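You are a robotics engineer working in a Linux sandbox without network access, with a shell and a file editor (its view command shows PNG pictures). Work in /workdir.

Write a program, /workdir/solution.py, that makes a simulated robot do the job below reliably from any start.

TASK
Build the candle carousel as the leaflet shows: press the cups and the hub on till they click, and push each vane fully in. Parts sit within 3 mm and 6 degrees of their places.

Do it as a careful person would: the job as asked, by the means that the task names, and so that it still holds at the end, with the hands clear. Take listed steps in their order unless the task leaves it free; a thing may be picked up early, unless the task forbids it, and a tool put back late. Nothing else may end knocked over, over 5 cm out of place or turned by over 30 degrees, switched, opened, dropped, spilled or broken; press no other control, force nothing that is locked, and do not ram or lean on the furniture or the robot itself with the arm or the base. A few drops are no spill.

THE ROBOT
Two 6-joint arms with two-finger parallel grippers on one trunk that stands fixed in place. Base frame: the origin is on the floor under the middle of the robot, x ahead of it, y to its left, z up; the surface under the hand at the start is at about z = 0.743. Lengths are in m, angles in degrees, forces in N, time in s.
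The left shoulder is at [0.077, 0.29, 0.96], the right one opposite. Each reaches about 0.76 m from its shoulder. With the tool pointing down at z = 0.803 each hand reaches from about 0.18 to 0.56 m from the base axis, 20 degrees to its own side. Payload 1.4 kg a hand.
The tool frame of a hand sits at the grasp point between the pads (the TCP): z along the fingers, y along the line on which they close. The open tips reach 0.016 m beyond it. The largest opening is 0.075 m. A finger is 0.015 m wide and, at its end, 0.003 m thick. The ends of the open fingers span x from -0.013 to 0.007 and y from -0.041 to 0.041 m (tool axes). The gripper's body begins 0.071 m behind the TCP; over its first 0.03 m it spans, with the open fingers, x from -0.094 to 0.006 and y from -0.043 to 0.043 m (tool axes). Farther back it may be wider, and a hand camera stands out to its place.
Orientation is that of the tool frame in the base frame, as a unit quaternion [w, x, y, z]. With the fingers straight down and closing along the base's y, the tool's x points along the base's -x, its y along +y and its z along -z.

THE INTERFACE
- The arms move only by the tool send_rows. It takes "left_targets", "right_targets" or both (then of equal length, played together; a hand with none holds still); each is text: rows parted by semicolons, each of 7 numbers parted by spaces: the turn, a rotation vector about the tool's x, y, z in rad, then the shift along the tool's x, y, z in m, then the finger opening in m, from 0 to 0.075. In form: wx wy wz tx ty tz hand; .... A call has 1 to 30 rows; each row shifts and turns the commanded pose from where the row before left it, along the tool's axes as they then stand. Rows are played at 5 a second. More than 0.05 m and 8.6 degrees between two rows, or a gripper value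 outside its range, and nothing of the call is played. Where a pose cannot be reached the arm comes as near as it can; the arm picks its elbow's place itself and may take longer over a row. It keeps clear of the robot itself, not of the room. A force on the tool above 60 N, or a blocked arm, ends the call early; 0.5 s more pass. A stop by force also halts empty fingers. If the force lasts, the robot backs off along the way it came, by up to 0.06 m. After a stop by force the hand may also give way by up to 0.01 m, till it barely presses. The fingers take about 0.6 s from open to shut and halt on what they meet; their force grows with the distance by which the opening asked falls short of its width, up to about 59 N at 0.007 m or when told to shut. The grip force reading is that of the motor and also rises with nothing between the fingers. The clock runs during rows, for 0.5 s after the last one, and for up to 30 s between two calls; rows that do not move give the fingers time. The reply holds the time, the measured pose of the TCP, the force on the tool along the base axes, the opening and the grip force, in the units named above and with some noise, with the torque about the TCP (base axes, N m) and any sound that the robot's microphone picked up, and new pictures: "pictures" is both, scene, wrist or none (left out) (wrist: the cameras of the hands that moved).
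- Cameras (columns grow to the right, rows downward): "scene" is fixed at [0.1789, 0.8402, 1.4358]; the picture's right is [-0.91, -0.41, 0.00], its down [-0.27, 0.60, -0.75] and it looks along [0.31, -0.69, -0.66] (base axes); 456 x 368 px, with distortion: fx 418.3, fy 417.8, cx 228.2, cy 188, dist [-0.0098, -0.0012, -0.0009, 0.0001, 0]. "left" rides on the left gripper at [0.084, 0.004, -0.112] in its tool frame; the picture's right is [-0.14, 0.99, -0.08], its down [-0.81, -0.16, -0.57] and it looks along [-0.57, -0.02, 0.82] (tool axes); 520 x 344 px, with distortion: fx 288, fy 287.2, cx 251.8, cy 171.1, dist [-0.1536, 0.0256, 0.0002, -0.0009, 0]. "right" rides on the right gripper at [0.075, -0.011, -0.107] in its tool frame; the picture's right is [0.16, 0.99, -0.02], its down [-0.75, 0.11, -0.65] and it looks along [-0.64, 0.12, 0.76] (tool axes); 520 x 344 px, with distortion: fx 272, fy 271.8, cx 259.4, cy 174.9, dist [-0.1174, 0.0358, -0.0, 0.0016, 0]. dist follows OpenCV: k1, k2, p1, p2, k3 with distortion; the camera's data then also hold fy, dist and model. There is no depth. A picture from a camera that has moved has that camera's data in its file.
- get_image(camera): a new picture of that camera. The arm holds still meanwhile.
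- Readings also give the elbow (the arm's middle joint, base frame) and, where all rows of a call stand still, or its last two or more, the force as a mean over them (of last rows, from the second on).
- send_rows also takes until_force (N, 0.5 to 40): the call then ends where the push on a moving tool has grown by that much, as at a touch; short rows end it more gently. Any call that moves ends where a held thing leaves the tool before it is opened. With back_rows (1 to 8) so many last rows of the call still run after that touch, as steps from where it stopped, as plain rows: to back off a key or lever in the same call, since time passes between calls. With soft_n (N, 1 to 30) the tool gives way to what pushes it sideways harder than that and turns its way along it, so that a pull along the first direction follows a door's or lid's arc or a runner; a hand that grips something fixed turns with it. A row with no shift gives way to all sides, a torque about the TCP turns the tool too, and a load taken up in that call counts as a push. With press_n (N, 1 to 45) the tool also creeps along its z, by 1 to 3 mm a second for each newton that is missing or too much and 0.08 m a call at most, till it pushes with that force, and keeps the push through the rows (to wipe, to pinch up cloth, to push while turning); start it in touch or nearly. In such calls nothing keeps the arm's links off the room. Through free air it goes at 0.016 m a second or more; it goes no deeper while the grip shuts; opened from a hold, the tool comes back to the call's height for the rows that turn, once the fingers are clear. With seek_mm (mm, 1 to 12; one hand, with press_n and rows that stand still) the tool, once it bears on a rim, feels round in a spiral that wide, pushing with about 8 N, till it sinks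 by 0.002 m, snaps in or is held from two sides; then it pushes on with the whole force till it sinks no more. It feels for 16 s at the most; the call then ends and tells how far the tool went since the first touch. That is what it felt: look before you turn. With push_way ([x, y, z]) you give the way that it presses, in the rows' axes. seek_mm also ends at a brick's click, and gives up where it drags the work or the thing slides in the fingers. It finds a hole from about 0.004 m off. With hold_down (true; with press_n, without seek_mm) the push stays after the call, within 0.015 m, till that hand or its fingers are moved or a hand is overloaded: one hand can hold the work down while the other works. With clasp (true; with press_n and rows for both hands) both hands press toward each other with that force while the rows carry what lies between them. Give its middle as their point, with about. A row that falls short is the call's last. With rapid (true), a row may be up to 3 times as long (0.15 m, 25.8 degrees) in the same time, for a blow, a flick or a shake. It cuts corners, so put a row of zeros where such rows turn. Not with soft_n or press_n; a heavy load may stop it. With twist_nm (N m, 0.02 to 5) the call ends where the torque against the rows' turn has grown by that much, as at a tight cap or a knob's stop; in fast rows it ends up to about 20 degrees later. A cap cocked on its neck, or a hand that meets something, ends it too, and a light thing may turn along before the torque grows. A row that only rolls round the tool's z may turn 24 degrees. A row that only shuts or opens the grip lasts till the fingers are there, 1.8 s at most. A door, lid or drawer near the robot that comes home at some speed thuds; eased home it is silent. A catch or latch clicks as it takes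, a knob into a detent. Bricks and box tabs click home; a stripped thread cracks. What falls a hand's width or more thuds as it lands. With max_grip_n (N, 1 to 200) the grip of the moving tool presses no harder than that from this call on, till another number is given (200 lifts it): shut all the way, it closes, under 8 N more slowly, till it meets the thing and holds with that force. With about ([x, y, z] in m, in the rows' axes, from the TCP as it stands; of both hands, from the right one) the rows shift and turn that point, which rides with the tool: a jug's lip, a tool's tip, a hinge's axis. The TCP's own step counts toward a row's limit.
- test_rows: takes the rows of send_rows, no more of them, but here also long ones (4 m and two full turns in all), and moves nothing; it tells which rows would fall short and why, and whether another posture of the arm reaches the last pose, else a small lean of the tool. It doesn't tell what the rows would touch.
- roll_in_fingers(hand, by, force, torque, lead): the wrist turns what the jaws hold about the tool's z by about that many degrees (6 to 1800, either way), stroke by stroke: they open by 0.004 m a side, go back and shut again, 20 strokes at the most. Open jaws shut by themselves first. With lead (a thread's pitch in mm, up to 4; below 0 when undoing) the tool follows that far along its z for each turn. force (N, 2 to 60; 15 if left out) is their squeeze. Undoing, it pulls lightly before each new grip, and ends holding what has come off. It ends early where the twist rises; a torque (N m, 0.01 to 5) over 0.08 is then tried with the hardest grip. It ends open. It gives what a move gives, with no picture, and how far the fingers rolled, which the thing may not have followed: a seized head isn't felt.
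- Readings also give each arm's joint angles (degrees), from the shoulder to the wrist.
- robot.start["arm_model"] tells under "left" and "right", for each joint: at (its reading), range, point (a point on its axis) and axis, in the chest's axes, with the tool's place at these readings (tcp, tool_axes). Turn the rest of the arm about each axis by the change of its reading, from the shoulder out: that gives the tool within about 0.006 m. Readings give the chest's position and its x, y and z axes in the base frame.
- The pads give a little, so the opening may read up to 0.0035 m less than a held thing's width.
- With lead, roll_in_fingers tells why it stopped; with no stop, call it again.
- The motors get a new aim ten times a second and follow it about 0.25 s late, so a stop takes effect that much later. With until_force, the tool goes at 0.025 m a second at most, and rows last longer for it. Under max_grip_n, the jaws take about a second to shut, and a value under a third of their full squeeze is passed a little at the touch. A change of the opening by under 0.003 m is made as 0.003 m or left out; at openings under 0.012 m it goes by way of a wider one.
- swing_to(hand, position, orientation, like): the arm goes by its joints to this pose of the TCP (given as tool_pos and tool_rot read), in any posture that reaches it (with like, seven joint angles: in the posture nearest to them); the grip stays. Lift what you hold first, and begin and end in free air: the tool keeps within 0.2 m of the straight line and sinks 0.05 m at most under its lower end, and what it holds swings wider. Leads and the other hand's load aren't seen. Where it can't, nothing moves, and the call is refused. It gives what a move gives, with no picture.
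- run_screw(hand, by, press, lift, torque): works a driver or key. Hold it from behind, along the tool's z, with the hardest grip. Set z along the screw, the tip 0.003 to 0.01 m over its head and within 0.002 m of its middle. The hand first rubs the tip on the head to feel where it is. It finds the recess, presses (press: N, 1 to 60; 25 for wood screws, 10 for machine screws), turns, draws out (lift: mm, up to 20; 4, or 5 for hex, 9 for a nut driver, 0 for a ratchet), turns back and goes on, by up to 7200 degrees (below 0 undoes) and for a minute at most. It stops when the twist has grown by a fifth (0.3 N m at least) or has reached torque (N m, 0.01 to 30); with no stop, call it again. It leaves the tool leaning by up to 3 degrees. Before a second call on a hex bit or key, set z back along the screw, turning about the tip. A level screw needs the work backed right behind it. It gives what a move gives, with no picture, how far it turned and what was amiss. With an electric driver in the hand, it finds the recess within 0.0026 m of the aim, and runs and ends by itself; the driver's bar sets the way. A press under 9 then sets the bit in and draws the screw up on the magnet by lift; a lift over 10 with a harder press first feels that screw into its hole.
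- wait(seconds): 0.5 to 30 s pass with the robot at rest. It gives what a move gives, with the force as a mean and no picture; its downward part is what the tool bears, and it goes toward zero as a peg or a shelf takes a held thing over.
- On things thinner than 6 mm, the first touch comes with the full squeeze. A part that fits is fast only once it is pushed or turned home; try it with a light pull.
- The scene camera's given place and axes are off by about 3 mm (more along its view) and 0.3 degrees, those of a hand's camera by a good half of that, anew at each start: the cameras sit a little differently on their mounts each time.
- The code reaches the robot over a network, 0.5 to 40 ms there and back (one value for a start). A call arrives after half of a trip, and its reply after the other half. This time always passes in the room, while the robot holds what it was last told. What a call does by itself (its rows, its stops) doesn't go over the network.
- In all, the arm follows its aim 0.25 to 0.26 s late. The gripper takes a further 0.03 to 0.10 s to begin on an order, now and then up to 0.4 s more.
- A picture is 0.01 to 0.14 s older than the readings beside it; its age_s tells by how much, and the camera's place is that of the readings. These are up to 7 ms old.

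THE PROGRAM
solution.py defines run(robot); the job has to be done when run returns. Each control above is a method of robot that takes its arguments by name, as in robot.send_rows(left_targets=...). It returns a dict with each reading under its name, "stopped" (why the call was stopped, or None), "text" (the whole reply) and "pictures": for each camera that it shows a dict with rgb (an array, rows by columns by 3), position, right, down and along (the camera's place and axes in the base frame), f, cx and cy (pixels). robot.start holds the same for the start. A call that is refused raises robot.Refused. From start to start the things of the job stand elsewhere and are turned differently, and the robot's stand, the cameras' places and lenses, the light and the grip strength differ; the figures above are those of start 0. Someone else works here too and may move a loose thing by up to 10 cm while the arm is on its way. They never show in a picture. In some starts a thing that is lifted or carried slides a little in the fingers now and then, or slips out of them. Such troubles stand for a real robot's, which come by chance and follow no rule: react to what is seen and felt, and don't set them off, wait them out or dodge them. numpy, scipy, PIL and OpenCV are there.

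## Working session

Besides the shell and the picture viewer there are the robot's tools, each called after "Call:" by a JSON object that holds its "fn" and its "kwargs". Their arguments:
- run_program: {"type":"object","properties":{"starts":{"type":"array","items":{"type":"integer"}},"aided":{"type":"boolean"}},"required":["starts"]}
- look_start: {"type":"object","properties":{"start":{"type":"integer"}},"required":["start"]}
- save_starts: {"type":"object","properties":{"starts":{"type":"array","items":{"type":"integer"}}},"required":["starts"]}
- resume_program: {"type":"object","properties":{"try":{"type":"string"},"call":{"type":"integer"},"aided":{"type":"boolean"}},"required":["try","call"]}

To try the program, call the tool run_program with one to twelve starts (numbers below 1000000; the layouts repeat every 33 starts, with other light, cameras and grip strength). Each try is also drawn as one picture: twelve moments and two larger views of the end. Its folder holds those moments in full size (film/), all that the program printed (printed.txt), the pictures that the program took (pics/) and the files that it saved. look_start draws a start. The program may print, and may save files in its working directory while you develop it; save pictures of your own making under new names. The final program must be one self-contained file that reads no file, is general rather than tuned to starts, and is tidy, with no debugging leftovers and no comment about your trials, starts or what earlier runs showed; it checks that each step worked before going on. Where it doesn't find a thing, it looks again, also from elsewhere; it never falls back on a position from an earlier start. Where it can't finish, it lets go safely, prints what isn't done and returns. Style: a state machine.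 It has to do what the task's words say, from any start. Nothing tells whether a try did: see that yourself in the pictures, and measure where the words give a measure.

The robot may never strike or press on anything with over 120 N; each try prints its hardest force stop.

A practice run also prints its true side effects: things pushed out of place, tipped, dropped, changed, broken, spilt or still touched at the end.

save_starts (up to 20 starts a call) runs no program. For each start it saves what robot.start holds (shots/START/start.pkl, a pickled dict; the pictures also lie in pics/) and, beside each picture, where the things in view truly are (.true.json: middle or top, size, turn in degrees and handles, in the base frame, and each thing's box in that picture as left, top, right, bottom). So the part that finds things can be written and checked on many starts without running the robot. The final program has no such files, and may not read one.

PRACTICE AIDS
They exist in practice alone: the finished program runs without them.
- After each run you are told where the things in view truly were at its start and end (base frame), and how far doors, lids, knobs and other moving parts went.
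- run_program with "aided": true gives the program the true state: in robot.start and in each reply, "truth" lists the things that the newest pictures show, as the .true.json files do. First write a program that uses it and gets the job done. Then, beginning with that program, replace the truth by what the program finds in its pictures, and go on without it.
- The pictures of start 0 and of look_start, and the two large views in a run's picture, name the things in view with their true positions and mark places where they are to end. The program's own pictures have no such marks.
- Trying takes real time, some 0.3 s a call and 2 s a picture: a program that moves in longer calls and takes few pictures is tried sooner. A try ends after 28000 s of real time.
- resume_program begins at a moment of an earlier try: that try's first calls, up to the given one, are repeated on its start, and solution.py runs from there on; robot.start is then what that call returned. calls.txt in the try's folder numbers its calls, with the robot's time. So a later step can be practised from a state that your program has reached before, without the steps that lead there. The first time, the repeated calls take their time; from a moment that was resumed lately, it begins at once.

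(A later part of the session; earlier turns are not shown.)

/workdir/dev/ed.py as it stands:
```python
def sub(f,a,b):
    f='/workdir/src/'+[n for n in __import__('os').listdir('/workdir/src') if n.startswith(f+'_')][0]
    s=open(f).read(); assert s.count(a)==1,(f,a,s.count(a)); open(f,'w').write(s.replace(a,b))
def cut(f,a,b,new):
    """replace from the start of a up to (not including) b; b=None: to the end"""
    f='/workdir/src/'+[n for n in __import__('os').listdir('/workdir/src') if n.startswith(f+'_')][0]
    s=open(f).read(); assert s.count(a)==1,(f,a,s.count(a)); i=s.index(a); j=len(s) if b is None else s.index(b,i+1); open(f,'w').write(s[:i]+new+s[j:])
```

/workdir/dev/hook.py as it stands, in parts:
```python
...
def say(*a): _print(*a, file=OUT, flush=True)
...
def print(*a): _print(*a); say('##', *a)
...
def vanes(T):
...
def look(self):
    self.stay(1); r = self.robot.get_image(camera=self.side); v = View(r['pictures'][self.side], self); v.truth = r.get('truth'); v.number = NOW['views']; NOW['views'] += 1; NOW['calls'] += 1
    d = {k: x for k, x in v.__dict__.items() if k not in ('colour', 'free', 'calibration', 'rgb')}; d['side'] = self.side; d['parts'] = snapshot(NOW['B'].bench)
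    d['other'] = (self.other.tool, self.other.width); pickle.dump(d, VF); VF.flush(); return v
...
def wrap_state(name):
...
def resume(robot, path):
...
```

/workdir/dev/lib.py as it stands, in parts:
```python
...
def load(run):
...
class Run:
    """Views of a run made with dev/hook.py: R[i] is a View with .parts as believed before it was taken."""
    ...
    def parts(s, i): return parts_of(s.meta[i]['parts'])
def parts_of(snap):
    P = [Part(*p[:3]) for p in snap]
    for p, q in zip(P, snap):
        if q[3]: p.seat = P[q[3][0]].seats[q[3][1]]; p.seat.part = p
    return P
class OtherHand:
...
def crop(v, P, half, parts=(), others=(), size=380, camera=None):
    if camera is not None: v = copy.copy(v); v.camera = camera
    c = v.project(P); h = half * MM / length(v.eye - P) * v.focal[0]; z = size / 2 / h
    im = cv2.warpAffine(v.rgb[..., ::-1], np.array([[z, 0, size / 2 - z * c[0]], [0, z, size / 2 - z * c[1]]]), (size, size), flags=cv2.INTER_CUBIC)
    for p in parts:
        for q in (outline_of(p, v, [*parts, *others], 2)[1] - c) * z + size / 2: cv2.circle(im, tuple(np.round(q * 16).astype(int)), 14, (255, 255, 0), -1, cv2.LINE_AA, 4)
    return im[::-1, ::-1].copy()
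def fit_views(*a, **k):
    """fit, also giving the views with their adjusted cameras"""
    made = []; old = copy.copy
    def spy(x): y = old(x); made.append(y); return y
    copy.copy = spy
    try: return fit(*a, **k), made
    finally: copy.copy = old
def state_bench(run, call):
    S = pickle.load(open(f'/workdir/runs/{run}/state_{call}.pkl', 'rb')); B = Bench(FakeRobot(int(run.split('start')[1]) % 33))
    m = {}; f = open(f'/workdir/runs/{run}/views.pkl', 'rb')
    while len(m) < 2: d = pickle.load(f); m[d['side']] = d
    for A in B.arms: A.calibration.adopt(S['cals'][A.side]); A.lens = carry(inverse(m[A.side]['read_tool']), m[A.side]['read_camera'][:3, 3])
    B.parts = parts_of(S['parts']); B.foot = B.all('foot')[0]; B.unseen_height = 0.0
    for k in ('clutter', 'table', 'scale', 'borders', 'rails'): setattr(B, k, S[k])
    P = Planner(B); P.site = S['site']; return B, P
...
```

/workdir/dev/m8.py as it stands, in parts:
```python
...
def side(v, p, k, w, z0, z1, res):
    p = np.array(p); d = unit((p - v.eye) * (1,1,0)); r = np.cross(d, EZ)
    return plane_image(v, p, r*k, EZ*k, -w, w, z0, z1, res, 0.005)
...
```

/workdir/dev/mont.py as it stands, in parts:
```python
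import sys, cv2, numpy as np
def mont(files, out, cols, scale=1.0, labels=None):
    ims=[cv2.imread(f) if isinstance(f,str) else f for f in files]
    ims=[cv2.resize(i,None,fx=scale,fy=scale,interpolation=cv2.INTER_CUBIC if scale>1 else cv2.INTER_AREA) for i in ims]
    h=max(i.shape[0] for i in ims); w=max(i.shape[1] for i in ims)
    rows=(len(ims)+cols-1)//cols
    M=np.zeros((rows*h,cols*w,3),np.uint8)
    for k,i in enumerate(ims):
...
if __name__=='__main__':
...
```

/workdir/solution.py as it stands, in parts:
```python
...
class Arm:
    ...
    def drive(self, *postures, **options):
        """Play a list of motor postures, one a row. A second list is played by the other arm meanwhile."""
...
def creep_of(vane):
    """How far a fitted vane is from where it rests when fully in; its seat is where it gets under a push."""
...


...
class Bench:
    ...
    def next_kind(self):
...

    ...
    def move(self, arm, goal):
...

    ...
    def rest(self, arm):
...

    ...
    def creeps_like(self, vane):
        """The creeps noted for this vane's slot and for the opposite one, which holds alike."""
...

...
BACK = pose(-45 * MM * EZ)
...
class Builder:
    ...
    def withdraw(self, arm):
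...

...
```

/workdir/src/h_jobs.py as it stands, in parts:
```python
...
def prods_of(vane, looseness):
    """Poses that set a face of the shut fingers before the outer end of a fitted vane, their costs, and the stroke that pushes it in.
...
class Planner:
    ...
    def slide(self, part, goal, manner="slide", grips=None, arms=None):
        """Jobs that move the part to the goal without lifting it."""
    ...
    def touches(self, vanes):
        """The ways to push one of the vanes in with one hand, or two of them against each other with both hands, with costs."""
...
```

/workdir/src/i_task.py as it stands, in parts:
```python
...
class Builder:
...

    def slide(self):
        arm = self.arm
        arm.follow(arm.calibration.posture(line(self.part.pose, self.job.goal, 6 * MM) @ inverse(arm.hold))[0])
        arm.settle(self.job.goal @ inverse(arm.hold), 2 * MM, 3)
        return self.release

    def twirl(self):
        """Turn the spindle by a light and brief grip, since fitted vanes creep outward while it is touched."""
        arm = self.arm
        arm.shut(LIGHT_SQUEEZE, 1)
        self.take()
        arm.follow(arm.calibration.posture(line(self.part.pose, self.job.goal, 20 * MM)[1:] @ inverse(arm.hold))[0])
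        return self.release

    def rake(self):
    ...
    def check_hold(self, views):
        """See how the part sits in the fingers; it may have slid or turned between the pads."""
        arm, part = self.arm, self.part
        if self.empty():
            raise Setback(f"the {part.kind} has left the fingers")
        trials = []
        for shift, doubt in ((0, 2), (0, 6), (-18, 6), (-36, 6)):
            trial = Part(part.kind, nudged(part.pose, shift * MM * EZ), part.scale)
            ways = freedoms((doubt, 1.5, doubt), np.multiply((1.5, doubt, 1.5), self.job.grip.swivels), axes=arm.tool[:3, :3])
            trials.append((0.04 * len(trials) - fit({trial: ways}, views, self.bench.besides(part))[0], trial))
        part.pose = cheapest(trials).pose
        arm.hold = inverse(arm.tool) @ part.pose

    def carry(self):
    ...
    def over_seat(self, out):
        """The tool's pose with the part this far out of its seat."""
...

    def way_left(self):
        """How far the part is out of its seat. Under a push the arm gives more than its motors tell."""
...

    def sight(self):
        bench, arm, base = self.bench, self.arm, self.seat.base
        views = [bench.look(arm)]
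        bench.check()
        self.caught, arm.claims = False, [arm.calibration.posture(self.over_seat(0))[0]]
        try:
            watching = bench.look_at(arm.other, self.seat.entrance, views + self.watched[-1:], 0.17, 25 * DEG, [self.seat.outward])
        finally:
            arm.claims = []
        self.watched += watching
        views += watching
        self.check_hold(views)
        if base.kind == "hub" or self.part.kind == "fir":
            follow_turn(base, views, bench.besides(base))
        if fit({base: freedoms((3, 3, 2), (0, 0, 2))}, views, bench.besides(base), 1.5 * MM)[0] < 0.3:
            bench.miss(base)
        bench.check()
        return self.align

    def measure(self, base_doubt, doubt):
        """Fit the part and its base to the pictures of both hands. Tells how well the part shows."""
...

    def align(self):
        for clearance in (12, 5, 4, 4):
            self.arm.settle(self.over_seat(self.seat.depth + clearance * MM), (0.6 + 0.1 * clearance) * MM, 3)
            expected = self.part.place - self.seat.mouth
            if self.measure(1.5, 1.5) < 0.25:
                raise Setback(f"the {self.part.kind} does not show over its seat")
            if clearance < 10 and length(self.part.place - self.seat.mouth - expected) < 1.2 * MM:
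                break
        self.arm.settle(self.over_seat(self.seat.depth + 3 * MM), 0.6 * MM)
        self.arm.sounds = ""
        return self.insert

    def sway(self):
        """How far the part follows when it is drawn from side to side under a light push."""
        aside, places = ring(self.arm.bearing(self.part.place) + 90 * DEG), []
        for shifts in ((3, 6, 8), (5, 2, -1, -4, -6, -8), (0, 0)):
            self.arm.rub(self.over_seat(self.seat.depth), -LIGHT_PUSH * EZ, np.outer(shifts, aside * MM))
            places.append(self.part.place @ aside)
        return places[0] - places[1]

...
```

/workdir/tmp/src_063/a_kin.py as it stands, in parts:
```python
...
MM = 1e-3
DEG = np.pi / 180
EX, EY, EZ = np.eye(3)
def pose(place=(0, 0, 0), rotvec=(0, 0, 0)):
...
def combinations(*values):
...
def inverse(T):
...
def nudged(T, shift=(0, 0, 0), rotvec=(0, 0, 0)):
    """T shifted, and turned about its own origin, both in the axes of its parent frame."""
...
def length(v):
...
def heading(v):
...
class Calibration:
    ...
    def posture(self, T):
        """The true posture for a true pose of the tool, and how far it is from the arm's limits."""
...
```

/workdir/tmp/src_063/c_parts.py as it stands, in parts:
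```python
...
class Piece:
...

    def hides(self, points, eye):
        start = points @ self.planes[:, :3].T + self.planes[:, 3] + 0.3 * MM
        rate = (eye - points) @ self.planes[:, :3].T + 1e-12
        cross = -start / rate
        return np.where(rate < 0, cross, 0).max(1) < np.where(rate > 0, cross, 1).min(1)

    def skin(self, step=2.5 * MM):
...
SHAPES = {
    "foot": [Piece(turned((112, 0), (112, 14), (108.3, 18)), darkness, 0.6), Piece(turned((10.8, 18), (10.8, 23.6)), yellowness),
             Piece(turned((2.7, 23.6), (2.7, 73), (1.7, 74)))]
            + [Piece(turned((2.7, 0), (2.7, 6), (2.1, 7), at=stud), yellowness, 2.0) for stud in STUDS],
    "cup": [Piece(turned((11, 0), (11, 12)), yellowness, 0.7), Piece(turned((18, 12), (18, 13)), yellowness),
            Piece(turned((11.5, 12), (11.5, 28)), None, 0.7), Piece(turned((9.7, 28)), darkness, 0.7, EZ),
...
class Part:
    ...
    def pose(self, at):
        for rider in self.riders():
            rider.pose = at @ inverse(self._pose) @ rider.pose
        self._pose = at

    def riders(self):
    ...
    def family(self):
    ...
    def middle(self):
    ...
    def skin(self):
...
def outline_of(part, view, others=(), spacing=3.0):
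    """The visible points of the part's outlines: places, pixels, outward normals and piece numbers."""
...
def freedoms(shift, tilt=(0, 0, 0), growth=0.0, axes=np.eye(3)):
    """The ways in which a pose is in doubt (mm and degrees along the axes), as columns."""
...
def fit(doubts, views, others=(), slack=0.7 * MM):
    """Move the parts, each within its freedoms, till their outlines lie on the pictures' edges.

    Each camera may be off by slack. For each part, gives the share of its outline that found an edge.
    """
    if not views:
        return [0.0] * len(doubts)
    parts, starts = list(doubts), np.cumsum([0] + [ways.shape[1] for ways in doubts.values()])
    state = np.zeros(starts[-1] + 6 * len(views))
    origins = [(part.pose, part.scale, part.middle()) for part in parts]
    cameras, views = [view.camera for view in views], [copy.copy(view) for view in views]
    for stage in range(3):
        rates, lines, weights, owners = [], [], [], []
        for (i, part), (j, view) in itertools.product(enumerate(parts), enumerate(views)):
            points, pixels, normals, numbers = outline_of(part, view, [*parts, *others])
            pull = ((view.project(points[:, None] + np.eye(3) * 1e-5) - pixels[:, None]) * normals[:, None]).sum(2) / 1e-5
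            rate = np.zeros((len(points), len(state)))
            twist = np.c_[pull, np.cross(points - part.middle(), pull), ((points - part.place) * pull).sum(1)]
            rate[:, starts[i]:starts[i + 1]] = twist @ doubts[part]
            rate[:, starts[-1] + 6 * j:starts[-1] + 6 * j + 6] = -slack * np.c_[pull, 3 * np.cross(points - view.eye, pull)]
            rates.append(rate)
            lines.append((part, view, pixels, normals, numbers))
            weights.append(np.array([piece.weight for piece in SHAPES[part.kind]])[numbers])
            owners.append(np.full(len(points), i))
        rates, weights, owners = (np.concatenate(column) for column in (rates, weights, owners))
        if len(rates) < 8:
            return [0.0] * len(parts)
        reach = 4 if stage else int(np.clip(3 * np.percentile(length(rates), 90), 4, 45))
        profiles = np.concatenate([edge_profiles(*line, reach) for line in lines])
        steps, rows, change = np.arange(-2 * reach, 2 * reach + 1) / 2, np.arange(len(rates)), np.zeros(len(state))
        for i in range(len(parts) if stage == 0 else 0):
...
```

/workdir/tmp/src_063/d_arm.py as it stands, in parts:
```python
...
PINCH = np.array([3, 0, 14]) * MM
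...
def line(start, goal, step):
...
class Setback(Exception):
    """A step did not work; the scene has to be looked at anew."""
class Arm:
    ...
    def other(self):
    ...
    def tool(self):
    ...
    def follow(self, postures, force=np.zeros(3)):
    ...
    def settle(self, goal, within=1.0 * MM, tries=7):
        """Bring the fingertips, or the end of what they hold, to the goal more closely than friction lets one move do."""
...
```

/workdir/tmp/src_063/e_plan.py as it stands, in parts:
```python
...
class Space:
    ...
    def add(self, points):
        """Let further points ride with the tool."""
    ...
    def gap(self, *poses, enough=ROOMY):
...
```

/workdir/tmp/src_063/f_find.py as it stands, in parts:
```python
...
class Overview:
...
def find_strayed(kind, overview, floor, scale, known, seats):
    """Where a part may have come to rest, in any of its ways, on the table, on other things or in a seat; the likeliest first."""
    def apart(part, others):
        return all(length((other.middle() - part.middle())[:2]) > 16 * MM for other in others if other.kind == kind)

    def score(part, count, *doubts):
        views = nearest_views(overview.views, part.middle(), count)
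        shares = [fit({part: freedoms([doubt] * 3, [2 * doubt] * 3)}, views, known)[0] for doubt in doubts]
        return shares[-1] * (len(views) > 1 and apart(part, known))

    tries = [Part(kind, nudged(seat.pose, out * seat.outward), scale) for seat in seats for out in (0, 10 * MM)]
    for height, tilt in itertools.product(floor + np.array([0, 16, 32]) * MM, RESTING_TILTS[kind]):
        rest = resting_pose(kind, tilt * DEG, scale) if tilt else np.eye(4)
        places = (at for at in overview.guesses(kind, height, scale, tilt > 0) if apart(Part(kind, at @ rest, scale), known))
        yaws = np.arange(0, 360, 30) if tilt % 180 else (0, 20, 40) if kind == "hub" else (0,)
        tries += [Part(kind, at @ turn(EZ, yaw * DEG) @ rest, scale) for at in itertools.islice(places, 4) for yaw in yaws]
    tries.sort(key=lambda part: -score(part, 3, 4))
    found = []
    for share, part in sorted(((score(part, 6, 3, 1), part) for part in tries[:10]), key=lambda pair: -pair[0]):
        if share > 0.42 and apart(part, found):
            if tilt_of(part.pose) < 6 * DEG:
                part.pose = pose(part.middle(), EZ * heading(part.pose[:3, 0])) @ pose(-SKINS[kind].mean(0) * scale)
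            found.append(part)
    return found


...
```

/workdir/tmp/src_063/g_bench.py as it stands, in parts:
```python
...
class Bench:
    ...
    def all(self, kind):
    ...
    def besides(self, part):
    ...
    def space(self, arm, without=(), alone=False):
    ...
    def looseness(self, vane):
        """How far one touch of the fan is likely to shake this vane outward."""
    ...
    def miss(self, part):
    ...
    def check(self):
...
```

View /workdir/tmp/a.png

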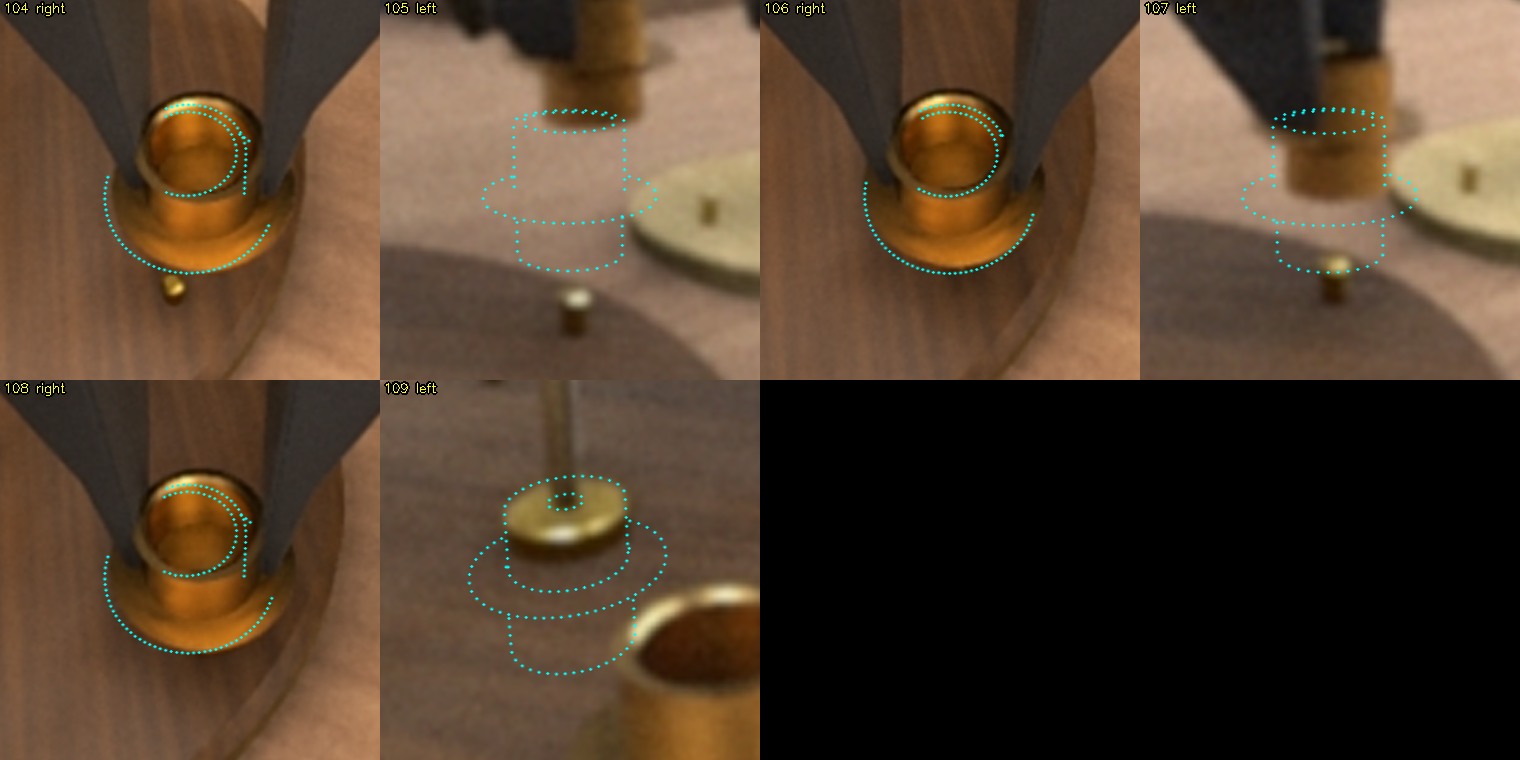

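```bash
cd /workdir/dev && cat > mf.py <<'EOF'
# mf.py RUN kind basekind i j ...: redo Builder.measure on views (i,i+1) and draw with the adjusted cameras
from lib import *
R=Run(sys.argv[1]); ims=[]
for i in map(int,sys.argv[4:]):
    P=R.parts(i+1); V=[R[i],R[i+1]]; tip=carry(V[1].other[0],PINCH)
    c=min((p for p in P if p.kind==sys.argv[2] and not p.seat),key=lambda p:length(p.middle()-tip))
    b=min((p for p in P if p.kind==sys.argv[3]),key=lambda p:length(p.place-c.place)); c0,b0=c.pose,b.pose
    others=[p for p in P if p.seat or p.kind=='foot' or length((p.place-P[0].place)[:2])>.1]+[OtherHand(V)]
    s,W=fit_views({b:freedoms((1.5,1.5,1),(0,0,.3)),c:freedoms([1.5]*3,[0 if c.kind=='cup' else 1.5]*3)},V,others,1.5*MM)
    print(i,np.round(s,2),(b.pose-b0)[:3,3]*1000,(c.pose-c0)[:3,3]*1000,[round(length(v.eye-c.place),2) for v in V],[((w.camera@inverse(v.camera)@c.pose-c.pose)[:3,3]*1000).round(1) for v,w in zip(V,W)])
    ims+=[crop(w,c.place,42,[c,b],others) for w in W]
mont(ims,'a',4)
EOF
OMP_NUM_THREADS=1 python mf.py 063_start123 cup foot 93 95 97 99
```

```text
93 [0.75 0.42] [-0.22 -0.89  0.58] [-0.58  1.99 -2.72] [np.float64(0.16), np.float64(0.26)] [array([-0.5,  1.9, -0.9]), array([-0.8,  0.3, -1.5])]
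95 [0.75 0.46] [-0.32 -0.13  0.56] [ 0.31  1.35 -2.52] [np.float64(0.16), np.float64(0.27)] [array([-1.1,  2.3, -1.4]), array([-1.1,  0.5, -0.9])]
97 [0.79 0.43] [-0.36  0.23  0.3 ] [ 1.28  1.37 -3.19] [np.float64(0.17), np.float64(0.27)] [array([-1.3,  1.7, -0.5]), array([-1.8,  0.5, -0.8])]
99 [0.77 0.44] [ 0.65  0.68 -1.2 ] [-0.93 -0.66  2.68] [np.float64(0.16), np.float64(0.27)] [array([-0.5,  2.7, -1.9]), array([-0.7,  1.2, -1.9])]
```

View /workdir/tmp/a.png

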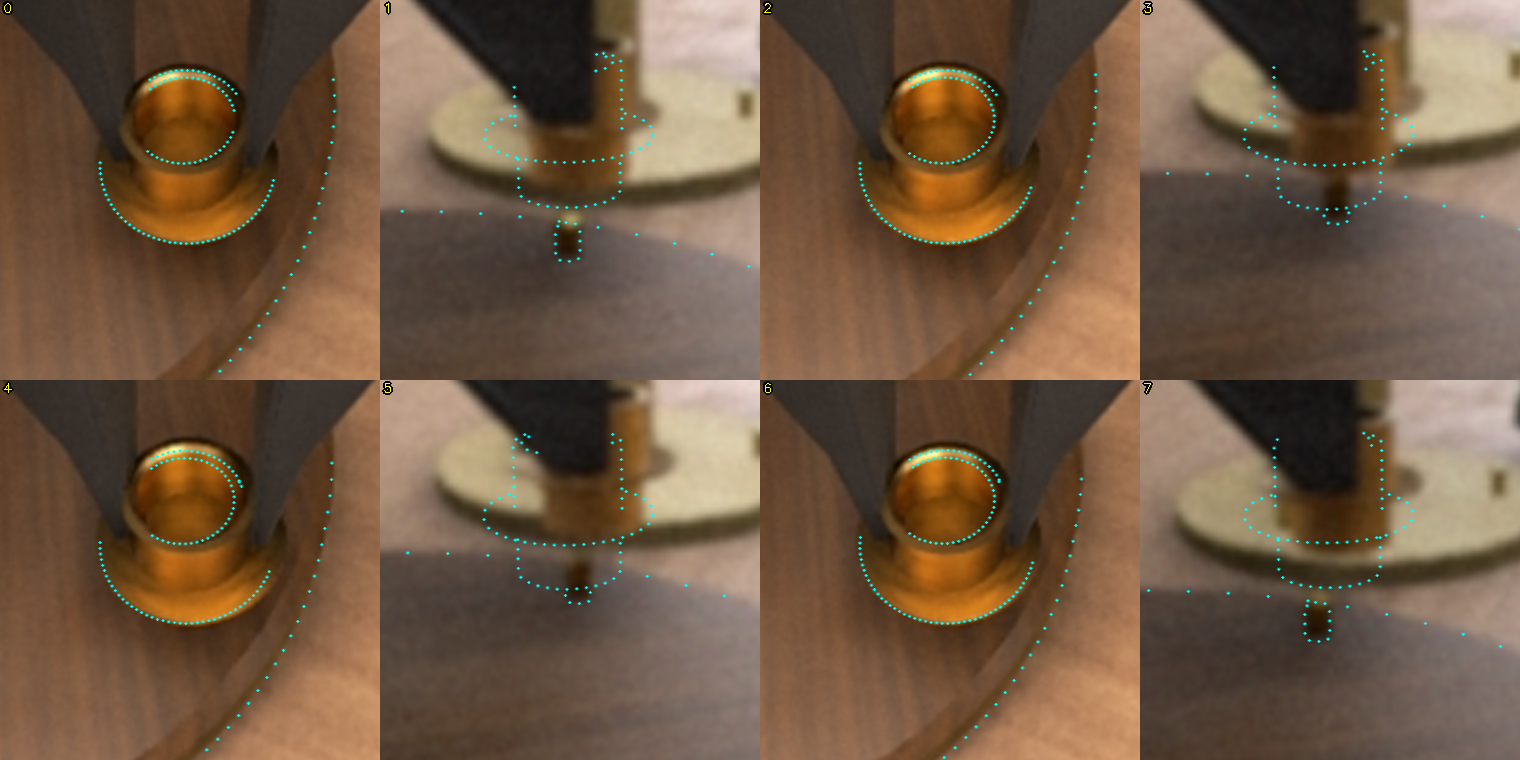

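```bash
cd /workdir && grep -n "" runs/063_start152/dev.txt | grep -A400 "A hub is fitted" | grep "choose\|audit\|true vanes\|##\|  prod\|!!\|search" | cut -c1-190; for s in 155 157 120 121; do echo $s; grep "true vanes\|PRODS\|twirl .*hub" runs/063_start$s/dev.txt | tail -7 | cut -c1-150; done
```

```text
564:## A hub is fitted.
566:choose t1223 c924 JOB carry left vane [552.2 181.4 753.9] -> [ 405.8 -128.   967.9] pitch 8 cost -0.1
602:## A vane is fitted.
605:      true vanes t1294  178:0.8
607:  audit t1322 c1000 [1.3][178.5]
608:choose t1322 c1000 JOB rake left vane [619.8 176.3 754.2] -> [561.2 183.  754.2] pitch 35 cost 0.6
617:choose t1361 c1022 JOB rake left vane [565.6 178.2 754.4] -> [540.7 180.  754.4] pitch 20 cost 1.9
626:choose t1391 c1039 JOB twirl right hub [ 421.1 -129.5  953.6] -> [ 421.1 -129.5  953.6] turn -15 pitch 29 cost 0.0
634:      true vanes t1411  163:0.8
636:  audit t1440 c1066 [1.9][163.7]
637:choose t1440 c1066 JOB carry left vane [547.1 178.  753. ] -> [ 409.9 -140.   967.6] pitch 8 cost -1.0
670:## A vane is fitted.
673:      true vanes t1498  -137:2.4 163:1.8
675:  audit t1524 c1127 [3.9 2.5][-136.9  163.1]
676:choose t1524 c1127 JOB rake left vane [687.5 171.4 754.4] -> [559.3 183.2 754.4] pitch 50 cost 0.9
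685:choose t1564 c1148 JOB twirl right hub [ 421.7 -129.4  953.1] -> [ 421.7 -129.4  953.1] turn 75 pitch 30 cost 0.0
693:      true vanes t1587  -123:3.1 -63:9.8
695:  audit t1616 c1175 [11.   3.6][ -63. -123.]
696:choose t1616 c1175 PRODS r-63
697:  prod t1628 c1180 
699:      true vanes t1628  -123:2.6 -62:1.8
701:  audit t1656 c1195 [2.6 3.5][ -62.3 -122.3]
702:choose t1656 c1195 JOB carry left vane [564.  177.2 754.6] -> [ 406.3 -128.1  967.5] pitch 8 cost 0.1
737:## A vane is fitted.
740:      true vanes t1726  -123:3.1 -63:8.9 177:0.9
742:  audit t1754 c1273 [10.3  2.2  4.4][ -63.1  176.9 -123.1]
743:choose t1754 c1273 PRODS r-63
744:  prod t1766 c1278 
746:      true vanes t1766  -123:3.1 -63:1.3 177:0.9
748:  audit t1795 c1293 [2.5 2.4 4.6][ -62.8  177.2 -122.8]
749:choose t1795 c1293 JOB twirl right hub [ 422.4 -129.3  953.2] -> [ 422.4 -129.3  953.2] turn 30 pitch 30 cost 0.0
757:      true vanes t1813  -153:3.1 -93:3.9 -33:6.7
759:  audit t1842 c1320 [7.7 5.  5.6][ -33.1 -153.1  -93.1]
760:choose t1842 c1320 JOB carry left vane [562.  318.6 754.2] -> [ 409.  -120.3  967.2] pitch 16 cost -0.7
793:## A vane is fitted.
796:      true vanes t1906  -154:5.1 -93:3.9 -34:10.8 146:2.4
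798:  audit t1931 c1393 [12.6  6.7  3.3  5.7][ -33.2 -153.2  146.8  -93.2]
799:choose t1931 c1393 PRODS r-33
800:  prod t1943 c1397 
802:      true vanes t1943  -153:5.0 -93:5.2 -33:2.4 147:3.3
804:  audit t1972 c1412 [3.1 7.  5.  5.9][ -32.9 -152.9  147.1  -92.9]
805:choose t1972 c1412 JOB rake left vane [629.4 313.8 754.6] -> [571.2 320.5 754.6] pitch 35 cost 0.6
814:choose t2010 c1431 JOB twirl right hub [ 422.5 -129.6  953.1] -> [ 422.5 -129.6  953.1] turn 45 pitch 30 cost 0.0
822:      true vanes t2032  -169:9.1 -109:7.1 -49:5.6 11:6.2
824:  audit t2061 c1458 [7.2 8.  9.8 6.5][  11.5 -108.5 -168.5  -48.5]
825:choose t2061 c1458 PRODS r-169
826:  prod t2074 c1462 
828:      true vanes t2074  -171:3.0 -111:7.0 -50:5.6 9:7.4
830:  audit t2104 c1477 [9.2 8.5 3.7 6.5][   9.4 -110.6 -170.6  -50.6]
831:choose t2104 c1477 PRODS l9
832:  prod t2121 c1483 
834:      true vanes t2121  -172:5.0 -112:7.4 -52:5.5 8:3.0
836:  audit t2145 c1497 [3.6 8.8 6.4 7.1][   8.8 -111.2 -171.2  -51.2]
837:choose t2145 c1497 JOB carry left vane [575.4 318.8 754.4] -> [ 412.5 -116.4  966.9] pitch 24 cost -0.7
870:## A vane is fitted.
873:      true vanes t2206  -174:11.4 -113:7.3 -53:5.5 6:10.2 127:0.7
875:  audit t2231 c1568 [ 2.1 11.9  8.9 12.7  6.9][ 127.2    7.2 -112.8 -172.8  -52.8]
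876:choose t2231 c1568 PRODS l7+r-173
877:  prod t2257 c1577 
879:      true vanes t2257  -174:2.7 -114:7.6 -54:5.8 6:2.6 126:1.4
881:  audit t2286 c1592 [2.2 3.9 9.  3.6 6.8][ 126.5    6.5 -113.5 -173.5  -53.5]
882:choose t2286 c1592 JOB rake left vane [697.3 308.6 754.7] -> [569.2 320.4 754.7] pitch 50 cost 0.9
892:## Setback in 'review': a vane is not where it was
894:  search t2366 c1635 parts 20
895:choose t2366 c1635 JOB rake left vane [642.1 311.3 754.9] -> [561.3 317.5 754.9] pitch 40 cost 0.7
904:choose t2400 c1653 JOB twirl right hub [ 421.8 -128.5  953.2] -> [ 421.8 -128.5  953.2] turn 75 pitch 30 cost 0.1
912:      true vanes t2422  -160:1.4 -100:8.4 -40:9.9 20:7.0 80:9.3
914:  audit t2452 c1681 [ 2.9 10.4 11.6 10.   7.2][-159.   81.  -39.  -99.   21.]
915:choose t2452 c1681 PRODS r-39 l81+r-99
916:  prod t2485 c1694 
918:      true vanes t2485  -160:2.2 -100:2.0 -41:1.7 20:6.8 79:2.8
920:  audit t2510 c1709 [3.3 3.5 3.5 3.6 7.6][-160.2   79.8  -40.2 -100.2   19.8]
921:choose t2510 c1709 JOB carry left vane [564.9 315.5 754.5] -> [ 409.5 -118.7  967.4] pitch 16 cost -0.6
959:## A vane is fitted.
962:      true vanes t2580  -160:3.0 -101:12.4 -41:6.1 19:6.6 79:13.0 139:1.9
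964:  audit t2606 c1791 [ 4.7 14.1  6.8 14.4  7.9  2.7][-160.3   79.7  -40.3 -100.3   19.7  139.7]
155
choose t2037 c1495 JOB twirl right hub [422.6 -23.7 955.3] -> [422.6 -23.7 955.3] turn -75 pitch 29 cost 0.0
      true vanes t2062  -72:1.1 -13:8.5 48:1.6 107:2.3 168:2.2
choose t2092 c1523 PRODS r-12
      true vanes t2104  -73:0.9 -12:1.0 47:0.9 108:1.6 168:3.4
      true vanes t2199  -133:1.8 -73:0.8 -13:3.7 47:1.2 107:1.3 167:5.1
choose t2228 c1616 PRODS l108+r-72 l48+r-132 l168+r-12
      true vanes t2294  -133:1.4 -74:1.9 -13:1.6 46:1.6 107:0.9 167:1.4
157
      true vanes t1985  -155:1.5 -96:3.1 -35:1.0 24:1.0
      true vanes t2074  -156:0.5 -96:3.6 -36:1.2 25:2.0 144:0.7
choose t2140 c1531 JOB twirl right hub [448.8 -69.9 941.7] -> [448.8 -69.9 941.7] turn 60 pitch 29 cost 0.0
      true vanes t2163  -156:0.6 -96:0.8 -37:3.7 24:1.2 84:2.3
      true vanes t2257  -158:0.4 -99:1.1 -38:4.4 22:1.6 81:1.6 142:0.4
choose t2283 c1632 PRODS l22+r-158 l82+r-98 l142+r-38
      true vanes t2348  -161:0.9 -101:1.4 -41:1.0 19:0.4 79:0.0 139:0.4
120
      true vanes t2050  -167:0.6 -107:3.5 -47:1.6 13:0.7
      true vanes t2149  -169:1.2 -109:3.3 -49:1.1 11:0.3 131:1.0
choose t2176 c1511 JOB twirl right hub [418.1 -43.4 951.5] -> [418.1 -43.4 951.5] turn 75 pitch 29 cost 0.0
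      true vanes t2196  -154:0.7 -94:0.7 -34:4.2 26:1.5 86:0.8
      true vanes t2289  -155:0.7 -95:0.7 -35:4.3 25:1.5 86:0.9 145:1.0
choose t2316 c1611 PRODS l86+r-94 l26+r-154 l146+r-34
      true vanes t2388  -147:0.6 -87:0.5 -27:0.5 32:1.4 93:0.8 153:0.8
121
      true vanes t2071  -8:3.7 52:4.4 112:5.1 172:0.9
      true vanes t2233  -127:1.2 -7:4.1 53:4.5 113:8.0 173:3.2
      true vanes t2494  -127:2.9 -68:0.9 -8:4.2 52:4.2 112:8.6 172:3.3
choose t2522 c1783 PRODS l113
      true vanes t2538  -128:3.1 -68:1.4 -8:4.3 52:4.4 112:1.4 172:3.4
choose t2554 c1803 PRODS l172+r-8 l52+r-128 l112+r-68
      true vanes t2622  -130:0.7 -70:1.2 -11:1.4 50:1.4 110:0.8 169:1.1
```

```bash
cd /workdir && sed -n '960,1100p' runs/063_start152/dev.txt | grep "choose\|audit\|true vanes\|##\|!!\|search" | cut -c1-190
```

```text
      true vanes t2580  -160:3.0 -101:12.4 -41:6.1 19:6.6 79:13.0 139:1.9
  audit t2606 c1791 [ 4.7 14.1  6.8 14.4  7.9  2.7][-160.3   79.7  -40.3 -100.3   19.7  139.7]
choose t2606 c1791 PRODS l80+r-100
      true vanes t2629  -149:4.6 -89:3.0 -29:6.2 31:6.6 91:12.6 151:4.2
  audit t2654 c1815 [ 5.2 14.4  7.2  3.9  8.3  4.2][-148.3   91.7  -28.3  -88.3   31.7  151.7]
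choose t2654 c1815 PRODS l92
      true vanes t2670  -150:3.6 -90:4.7 -30:6.0 30:7.4 90:5.8 150:4.5
  audit t2692 c1834 [5.6 7.2 7.9 6.5 8.5 5.1][-149.   91.  -29.  -89.   31.  151.]
choose t2692 c1834 PRODS l91
      true vanes t2709  -150:3.8 -90:7.0 -30:6.0 30:7.1 90:2.6 150:5.0
  audit t2730 c1854 [5.7 3.9 8.2 8.6 8.5 5.7][-149.2   90.8  -29.2  -89.2   30.8  150.8]
choose t2730 c1854 PRODS r-89
      true vanes t2740  -149:4.1 -90:2.6 -29:6.7 31:6.5 90:4.9 151:5.5
  audit t2767 c1873 [5.8 6.  8.2 4.  8.4 5.9][-148.8   91.2  -28.8  -88.8   31.2  151.2]
choose t2767 c1873 PRODS l31+r-149 l151+r-29 l91+r-89
      true vanes t2836  -137:1.6 -77:2.6 -18:3.4 43:6.8 103:10.5 163:3.7
  audit t2861 c1914 [ 2.5 12.   5.   4.2  8.2  3.9][-137.  103.  -17.  -77.   43.  163.]
choose t2861 c1914 PRODS l103
      true vanes t2877  -138:1.4 -78:4.5 -18:5.0 42:7.1 102:2.2 162:3.6
  audit t2899 c1933 [2.7 3.6 5.5 5.9 8.4 4.6][-137.6  102.4  -17.6  -77.6   42.4  162.4]
choose t2899 c1933 PRODS l42+r-138 l162+r-18 l102+r-78
      true vanes t2966  -126:1.4 -65:1.8 -5:5.5 54:6.6 114:7.6 175:1.7
  audit t2992 c1975 [2.  9.7 7.  3.2 8.5 2.9][-125.  115.   -5.  -65.   55.  175.]
choose t2992 c1975 PRODS l115
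      true vanes t3008  -127:1.4 -66:1.9 -7:5.9 53:7.0 114:1.4 174:2.6
  audit t3032 c1994 [2.2 2.7 7.  3.2 9.6 3.2][-125.5  114.5   -5.5  -65.5   54.5  174.5]
## Not done: a vane is not fully home, a vane is not fully home.
```

```bash
cd /workdir && sed -n '1789,1822p' runs/063_start152/calls.txt | cut -c1-330; ls runs/063_start152 | grep -v state_; cat > dev/t1.py <<'EOF'
from lib import *
for call in (1791,1873,1933):
    B,P=state_bench('063_start152',call); B.creeps=[[.003]]*3
    V=B.all('vane'); print(call)
    for c,pr in P.touches(V):
        if len(pr)==1:
            p=pr[0]; T,C,_=prods_of(p.vane,B.looseness(p.vane)); n=abs(T-p.start).sum((1,2)).argmin(); m=len(T)//4
            r,l,y=combinations(range(-90, 91, 15), (4, -12), (0, 20, -20))[:,n%m]
            q,mar=p.arm.calibration.posture(p.start)
            print(' ',p.arm.side[0],round(heading(p.vane.seat.outward)/DEG),'cost %.1f'%c,'face',n//m,'roll',r,'lean',l,'yaw',y,(q/DEG).round(),round(mar/DEG),'gap at end',round(1000*B.space(p.arm,[p.vane],True).load(0).gap(pose(p.stroke)@p.start),1))
EOF
cd dev && OMP_NUM_THREADS=1 python t1.py
```

```text
1789 2605.0 s send_rows
1790 2605.7 s send_rows
1791 2605.7 s get_image
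1792 2612.7 s send_rows
1793 2617.9 s send_rows
1794 2619.2 s send_rows
1795 2621.2 s send_rows
1796 2622.8 s send_rows
1797 2623.5 s send_rows
1798 2624.7 s send_rows
1799 2626.8 s send_rows
1800 2628.9 s send_rows
1801 2629.0 s get_image
1802 2631.1 s send_rows
1803 2633.7 s send_rows
1804 2634.4 s send_rows
1805 2634.4 s get_image
1806 2639.2 s send_rows
1807 2639.9 s send_rows
1808 2640.0 s get_image
1809 2643.9 s send_rows
1810 2647.8 s send_rows
1811 2648.5 s send_rows
1812 2648.6 s get_image
1813 2653.6 s send_rows
1814 2654.3 s send_rows
1815 2654.3 s get_image
1816 2661.2 s send_rows
1817 2665.7 s send_rows
1818 2667.1 s send_rows
1819 2668.2 s send_rows
1820 2670.3 s send_rows
1821 2670.4 s get_image
1822 2673.3 s send_rows
calls.txt
dev.txt
film
film.png
pics
printed.txt
solution.py
views.pkl
1791
  l -160 cost 0.1 face 2 roll -30 lean 4 yaw 0 [-67.  41. -32.  51.  10.   4.] 18 gap at end 25.0
  l 80 cost 0.9 face 3 roll 15 lean 4 yaw 0 [-32.  42. -36.  66.  -8. -22.] 15 gap at end 25.0
  l -100 cost 3.6 face 2 roll -90 lean 4 yaw 0 [-74.  73. -49. -22.  73.   2.] 6 gap at end 6.1
  l 20 cost 1.9 face 1 roll 60 lean 4 yaw 0 [-25.  54. -32.  18. -38. -67.] 18 gap at end 25.0
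  l 140 cost 0.0 face 0 roll -15 lean 4 yaw 0 [-49.   6.  24.  16.  -7. -16.] 51 gap at end 25.0
  r -160 cost 0.0 face 0 roll 0 lean 4 yaw 0 [ 31. -30.  50.  29.  -7.   9.] 30 gap at end 25.0
  r 80 cost 1.9 face 1 roll 45 lean 4 yaw 0 [ 53.  41. -23.  49. -39. -37.] 26 gap at end 25.0
  r -40 cost 0.2 face 1 roll -30 lean 4 yaw 0 [ -2.  39. -25.  59.  24.  44.] 24 gap at end 25.0
  r -100 cost 0.6 face 2 roll -15 lean 4 yaw 0 [-1. 10. 10. 54. 11. 10.] 31 gap at end 25.0
  r 20 cost 4.0 face 1 roll -60 lean -12 yaw -20 [  7.  57. -43.  50.  57.  17.] 10 gap at end -3.8
  r 140 cost 0.2 face 3 roll 15 lean 4 yaw 0 [ 50.  17.   0.  58. -13.  -0.] 27 gap at end 25.0
1873
  l -149 cost 0.3 face 1 roll -30 lean 4 yaw 0 [-70.  41. -28.  49.   6.  81.] 21 gap at end 25.0
  l 91 cost 0.3 face 3 roll 15 lean 4 yaw 0 [-35.  33. -22.  60.  -3. -36.] 27 gap at end 25.0
  l -89 cost 3.5 face 1 roll -75 lean 4 yaw -20 [-71.  70. -50.   5.  48.  74.] 6 gap at end -0.5
  l 31 cost 1.2 face 1 roll 45 lean 4 yaw 0 [-26.  49. -33.  35. -23. -69.] 17 gap at end 25.0
  l 151 cost 0.0 face 0 roll -15 lean 4 yaw 0 [-56.   7.  23.  16.   7. -30.] 44 gap at end 25.0
  r -149 cost 0.0 face 0 roll -15 lean 4 yaw 0 [ 29. -32.  53.  26. -10. -11.] 27 gap at end 25.0
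  r 91 cost 0.7 face 1 roll 30 lean 4 yaw 0 [ 52.  37. -22.  57. -23. -45.] 27 gap at end 25.0
  r -29 cost 0.6 face 1 roll -45 lean 4 yaw 0 [ -3.  43. -25.  51.  40.  36.] 25 gap at end 25.0
  r -89 cost 0.0 face 2 roll -15 lean 4 yaw 0 [-1. 19. -1. 59. 14. -1.] 26 gap at end 25.0
  r 31 cost 4.8 face 1 roll 45 lean -12 yaw 20 [ 40.  57. -53.  61. -40. -17.] 4 gap at end 25.0
  r 151 cost 0.2 face 3 roll 15 lean 4 yaw 0 [ 50.   9.  11.  53.  -9. -12.] 32 gap at end 25.0
1933
  l -138 cost 0.5 face 2 roll -45 lean 4 yaw 0 [-70.  48. -39.  42.  26. -15.] 13 gap at end 25.0
  l 102 cost 0.2 face 0 roll 0 lean 4 yaw 0 [-34.  17.   8.  33. -29.  35.] 54 gap at end 25.0
  l -18 cost 7.1 face 3 roll 90 lean 4 yaw 20 [-30.  78. -57. -23. -67.  -7.] 3 gap at end -2.6
  l 42 cost 0.9 face 1 roll 30 lean 4 yaw 0 [-28.  51. -45.  57. -11. -75.] 8 gap at end 25.0
  l 162 cost 0.1 face 2 roll -15 lean 4 yaw 0 [-62.  29. -16.  57.  -2.  45.] 29 gap at end 25.0
  r -138 cost 0.0 face 0 roll -15 lean 4 yaw 0 [ 16. -30.  52.  25.   7. -28.] 28 gap at end 25.0
  r 102 cost 0.7 face 1 roll 30 lean 4 yaw 0 [ 54.  26.  -6.  48. -19. -54.] 37 gap at end 25.0
  r -18 cost 1.2 face 1 roll -60 lean 4 yaw 0 [ -3.  50. -29.  47.  57.  31.] 20 gap at end 25.0
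  r -78 cost 0.1 face 2 roll -15 lean 4 yaw 0 [ -1.  28. -14.  65.  16. -12.] 20 gap at end 25.0
  r 42 cost 3.2 face 1 roll 60 lean 4 yaw 20 [ 46.  56. -40.  49. -55. -33.] 12 gap at end 12.3
  r 162 cost 0.2 face 3 roll 0 lean 4 yaw 0 [ 51.  14.   5.  66. -12. -22.] 19 gap at end 25.0
```

```bash
cd /workdir/dev && cat > _e.py <<'EOF'
from ed import *
cut('i','    def slide(self):','    def twirl(self):','''    def slide(self):
        """Move the foot just clear of the table, since the fingers slip round its needle while it drags."""
        arm, height = self.arm, self.arm.tool[2, 3]
        path = arm.calibration.posture(pose(6 * MM * EZ) @ line(self.part.pose, self.job.goal, 6 * MM) @ inverse(arm.hold))[0]
        for pull in np.outer(range(1, 10), EZ):
            arm.follow(path[[0, 0]], pull)
            if arm.tool[2, 3] > height + 3.5 * MM:
                break
        arm.follow(path, pull)
        arm.follow(path[[-1, -1]], pull / 2)
        arm.settle(self.job.goal @ inverse(arm.hold), 2 * MM, 3)
        return self.release

''')
sub('i','''        trials = []
        for shift, doubt in ((0, 2), (0, 6), (-18, 6), (-36, 6)):
            trial = Part(part.kind, nudged(part.pose, shift * MM * EZ), part.scale)
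''','''        trials, above = [], part.skin()[:, 2].max() - carry(arm.tool, PINCH)[2]
        for sunk, doubt in [(0, 2), *itertools.product(np.arange(0, max(above, MM), 18 * MM)[:3], [6])]:
            trial = Part(part.kind, nudged(part.pose, -sunk * EZ), part.scale)
''')
sub('i','''        self.check_hold(views)
        if base.kind == "hub"''','''        self.check_hold(views)
        if self.part.kind in ("candle", "fir"):
            fit({bench.foot: freedoms((3, 3, 1), (0, 0, 2))}, views, bench.besides(bench.foot), 1.5 * MM)
        if base.kind == "hub"''')
cut('i','    def align(self):','    def sway(self):','''    def align(self):
        """Bring the part close over the mouth of its seat. Each fit starts from the same hold, so that errors do not add up."""
        arm, part, seat, hold = self.arm, self.part, self.seat, self.arm.hold
        for clearance in (12, 5, 4, 4):
            arm.settle(self.over_seat(seat.depth + clearance * MM), (0.6 + 0.1 * clearance) * MM, 3)
            expected, part.pose = part.place - seat.mouth, arm.tool @ hold
            if self.measure(1.5, 1.5) < 0.25:
                raise Setback(f"the {part.kind} does not show over its seat")
            if clearance < 10 and length(part.place - seat.mouth - expected) < 1.2 * MM:
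                break
        arm.settle(self.over_seat(seat.depth + 3 * MM), 0.6 * MM)
        if self.way_left() > seat.depth + 15 * MM:
            self.bench.miss(seat.base)
        self.bench.check()
        arm.sounds = ""
        return self.insert

''')
sub('c','''        for rider in self.riders():
            rider.pose = at @ inverse(self._pose) @ rider.pose
        self._pose = at
''','''        """What the part carries moves along. What the foot carries is centred on its pin again."""
        change, self._pose = at @ inverse(self._pose), at
        for rider in self.riders():
            moved = change @ rider.pose
            rider.pose = nudged(moved, (rider.seat.pose - moved)[:3, 3] * (self.kind == "foot"))
''')
sub('c','''    Each camera may be off by slack. For each part, gives the share of its outline that found an edge.''',
'''    Each camera may be off by slack. Fitted cups count with the foot. For each part, gives the share of its outline that found an edge.''')
sub('c','''    for stage in range(3):
        rates, lines, weights, owners = [], [], [], []
        for (i, part), (j, view) in itertools.product(enumerate(parts), enumerate(views)):
            points, pixels, normals, numbers = outline_of(part, view, [*parts, *others])''','''    members = [(i, part, member) for i, part in enumerate(parts) for member in part.family() if member is part or member.kind == "cup"]
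    for stage in range(3):
        rates, lines, weights, owners = [], [], [], []
        for (i, part, member), (j, view) in itertools.product(members, enumerate(views)):
            points, pixels, normals, numbers = outline_of(member, view, [*parts, *others])''')
sub('c','''            lines.append((part, view, pixels, normals, numbers))
            weights.append(np.array([piece.weight for piece in SHAPES[part.kind]])[numbers])''','''            lines.append((member, view, pixels, normals, numbers))
            weights.append(np.array([piece.weight for piece in SHAPES[member.kind]])[numbers])''')
sub('c','''    def hides(self, points, eye):
        points, eye = (carry(inverse(self.pose), p)''','''    def depth_of(self, other):
        """How deep another part reaches into this one."""
        points = carry(inverse(self.pose), other.skin()) / self.scale
        bodies = [piece.planes for piece in SHAPES[self.kind] if piece.planes is not None]
        return -min((points @ planes[:, :3].T + planes[:, 3]).max(1).min() for planes in bodies)

    def hides(self, points, eye):
        points, eye = (carry(inverse(self.pose), p)''')
sub('f','''    def score(part, count, *doubts):''','''    def possible(part):
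        depths = [floor - part.skin()[:, 2].min(), *map(part.depth_of, known), *(other.depth_of(part) for other in known)]
        return max(depths) < 6.5 * MM or any(length(part.place - seat.pose[:3, 3]) < 20 * MM for seat in seats)

    def score(part, count, *doubts):''')
sub('f','if share > 0.42 and apart(part, found):','if share > 0.42 and apart(part, found) and possible(part):')
EOF
python _e.py; cat > t1.py <<'EOF'
from lib import *
for run in sorted(glob.glob('/workdir/runs/063_*')+glob.glob('/workdir/runs/054_*')):
    seen=set(); worst=[]
    for f in sorted(glob.glob(run+'/state_*.pkl'), key=lambda p: int(p.split('_')[-1][:-4]))[::1]:
        S=pickle.load(open(f,'rb')); P=parts_of(S['parts'])
        for p in P:
            key=(p.kind,*(p.place*200).round())
            if p.seat or p.kind in('foot','vane') or key in seen: continue
            seen.add(key); K=[o for o in P if o is not p and length(o.place-p.place)<.2]
            d=np.array([S['table']-p.skin()[:,2].min(),max(map(p.depth_of,K),default=-1),max((o.depth_of(p) for o in K),default=-1)])*1000
            if d.max()>4: worst.append('%s c%s %s'%(p.kind,f.split('_')[-1][:-4],d.clip(0).round(1)))
    print(run[-12:],worst)
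EOF
OMP_NUM_THREADS=1 timeout 500 python t1.py
```

```text
054_start111 []
054_start112 []
054_start113 []
054_start114 []
054_start115 []
054_start116 []
054_start117 []
054_start118 []
063_start120 []
063_start121 []
063_start123 ['cup c298 [6.7 5.2 9. ]', 'cup c615 [11.7  3.1  8.5]', 'cup c647 [12.6  6.   9. ]']
063_start126 []
063_start152 []
063_start155 []
063_start157 []
063_start170 []
```

```bash
cd /workdir/dev && cat x8.py; cat > x12.py <<'EOF'


# dev only: pictures and truth in the middle of each prod
def snap(arm):
    stay = arm.stay; arm.stay = lambda n: None
    try: return arm.look().number
    finally: del arm.stay
def truth(self, tag, arms=()):
    say('    ', tag, [snap(a) for a in arms]); vanes(self.bench.arms[0].robot.get_image(camera='scene').get('truth'))
def prod(self):
    self.prods += 1
    for prods in self.job.goal:
        self.bench.rest(prods[0].arm.other)
        leads = []; arms = [p.arm for p in prods]
        for arm, vane, start, stroke in prods:
            arm.opening = 0.0
            self.bench.move(arm, start @ BACK)
            arm.settle(start, 2 * MM)
            leads.append(arm.leads(arm.calibration.posture(pose([stroke, stroke, stroke + 15 * MM * vane.seat.outward]) @ start)[0]))
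        def where():
            for arm, vane, start, stroke in prods:
                F = pose(0 * EZ, EZ * heading(vane.seat.outward))[:3, :3]
                say('       ', arm.side, 'moved', (carry(arm.tool, PINCH) - carry(start, PINCH)) @ F * 1000, 'of', stroke @ F * 1000, 'force', arm.force @ F)
        truth(self, 'start', arms); where()
        prods[0].arm.drive(*[l[:2] for l in leads]); where(); truth(self, 'pushed', arms)
        prods[0].arm.drive(*[l[2:] for l in leads]); where(); truth(self, 'back', arms)
        for arm, vane, _, _ in prods:
            vane.pose = vane.seat.pose
            self.slack.remove(vane)
            self.withdraw(arm)
        truth(self, 'withdrawn')
    return self.choose if self.slack else self.audit
_choose = Builder.choose
def run(robot):
    if robot.start['time_s'] > 100:
        Builder.prod = prod; wrap_state('prod')
        Builder.choose = lambda self: None if self.prods >= 5 else _choose(self)
        b = resume(robot, '063_start152/state_1791.pkl'); B = b.bench
        for v in B.all('vane'): B.creeps_like(v).extend([0.004 if creep_of(v) > 0.01 else 0.001] * 4)
        b.run()
    else:
        Builder.choose = lambda self: None if self.bench.next_kind() != 'cup' else _choose(self)
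        _follow = Arm.follow
        def follow(self, postures, force=np.zeros(3)):
            _follow(self, postures, force)
            if self.held and self.held.kind == 'foot': say('     pull', force[2], len(postures), 'foot at', self.held.place * 1000)
        Arm.follow = follow
        Builder(robot).run()
EOF
cd /workdir && cat src/*.py dev/hook.py dev/x12.py > solution.py && python -c "import ast;ast.parse(open('solution.py').read())"
```

```text
def run(robot):
    b = Builder(robot); u = b.bench.undone
    b.bench.undone = lambda: {k: v for k, v in u().items() if k == 'cup'}
    b.audit = b.finish; b.run()
```

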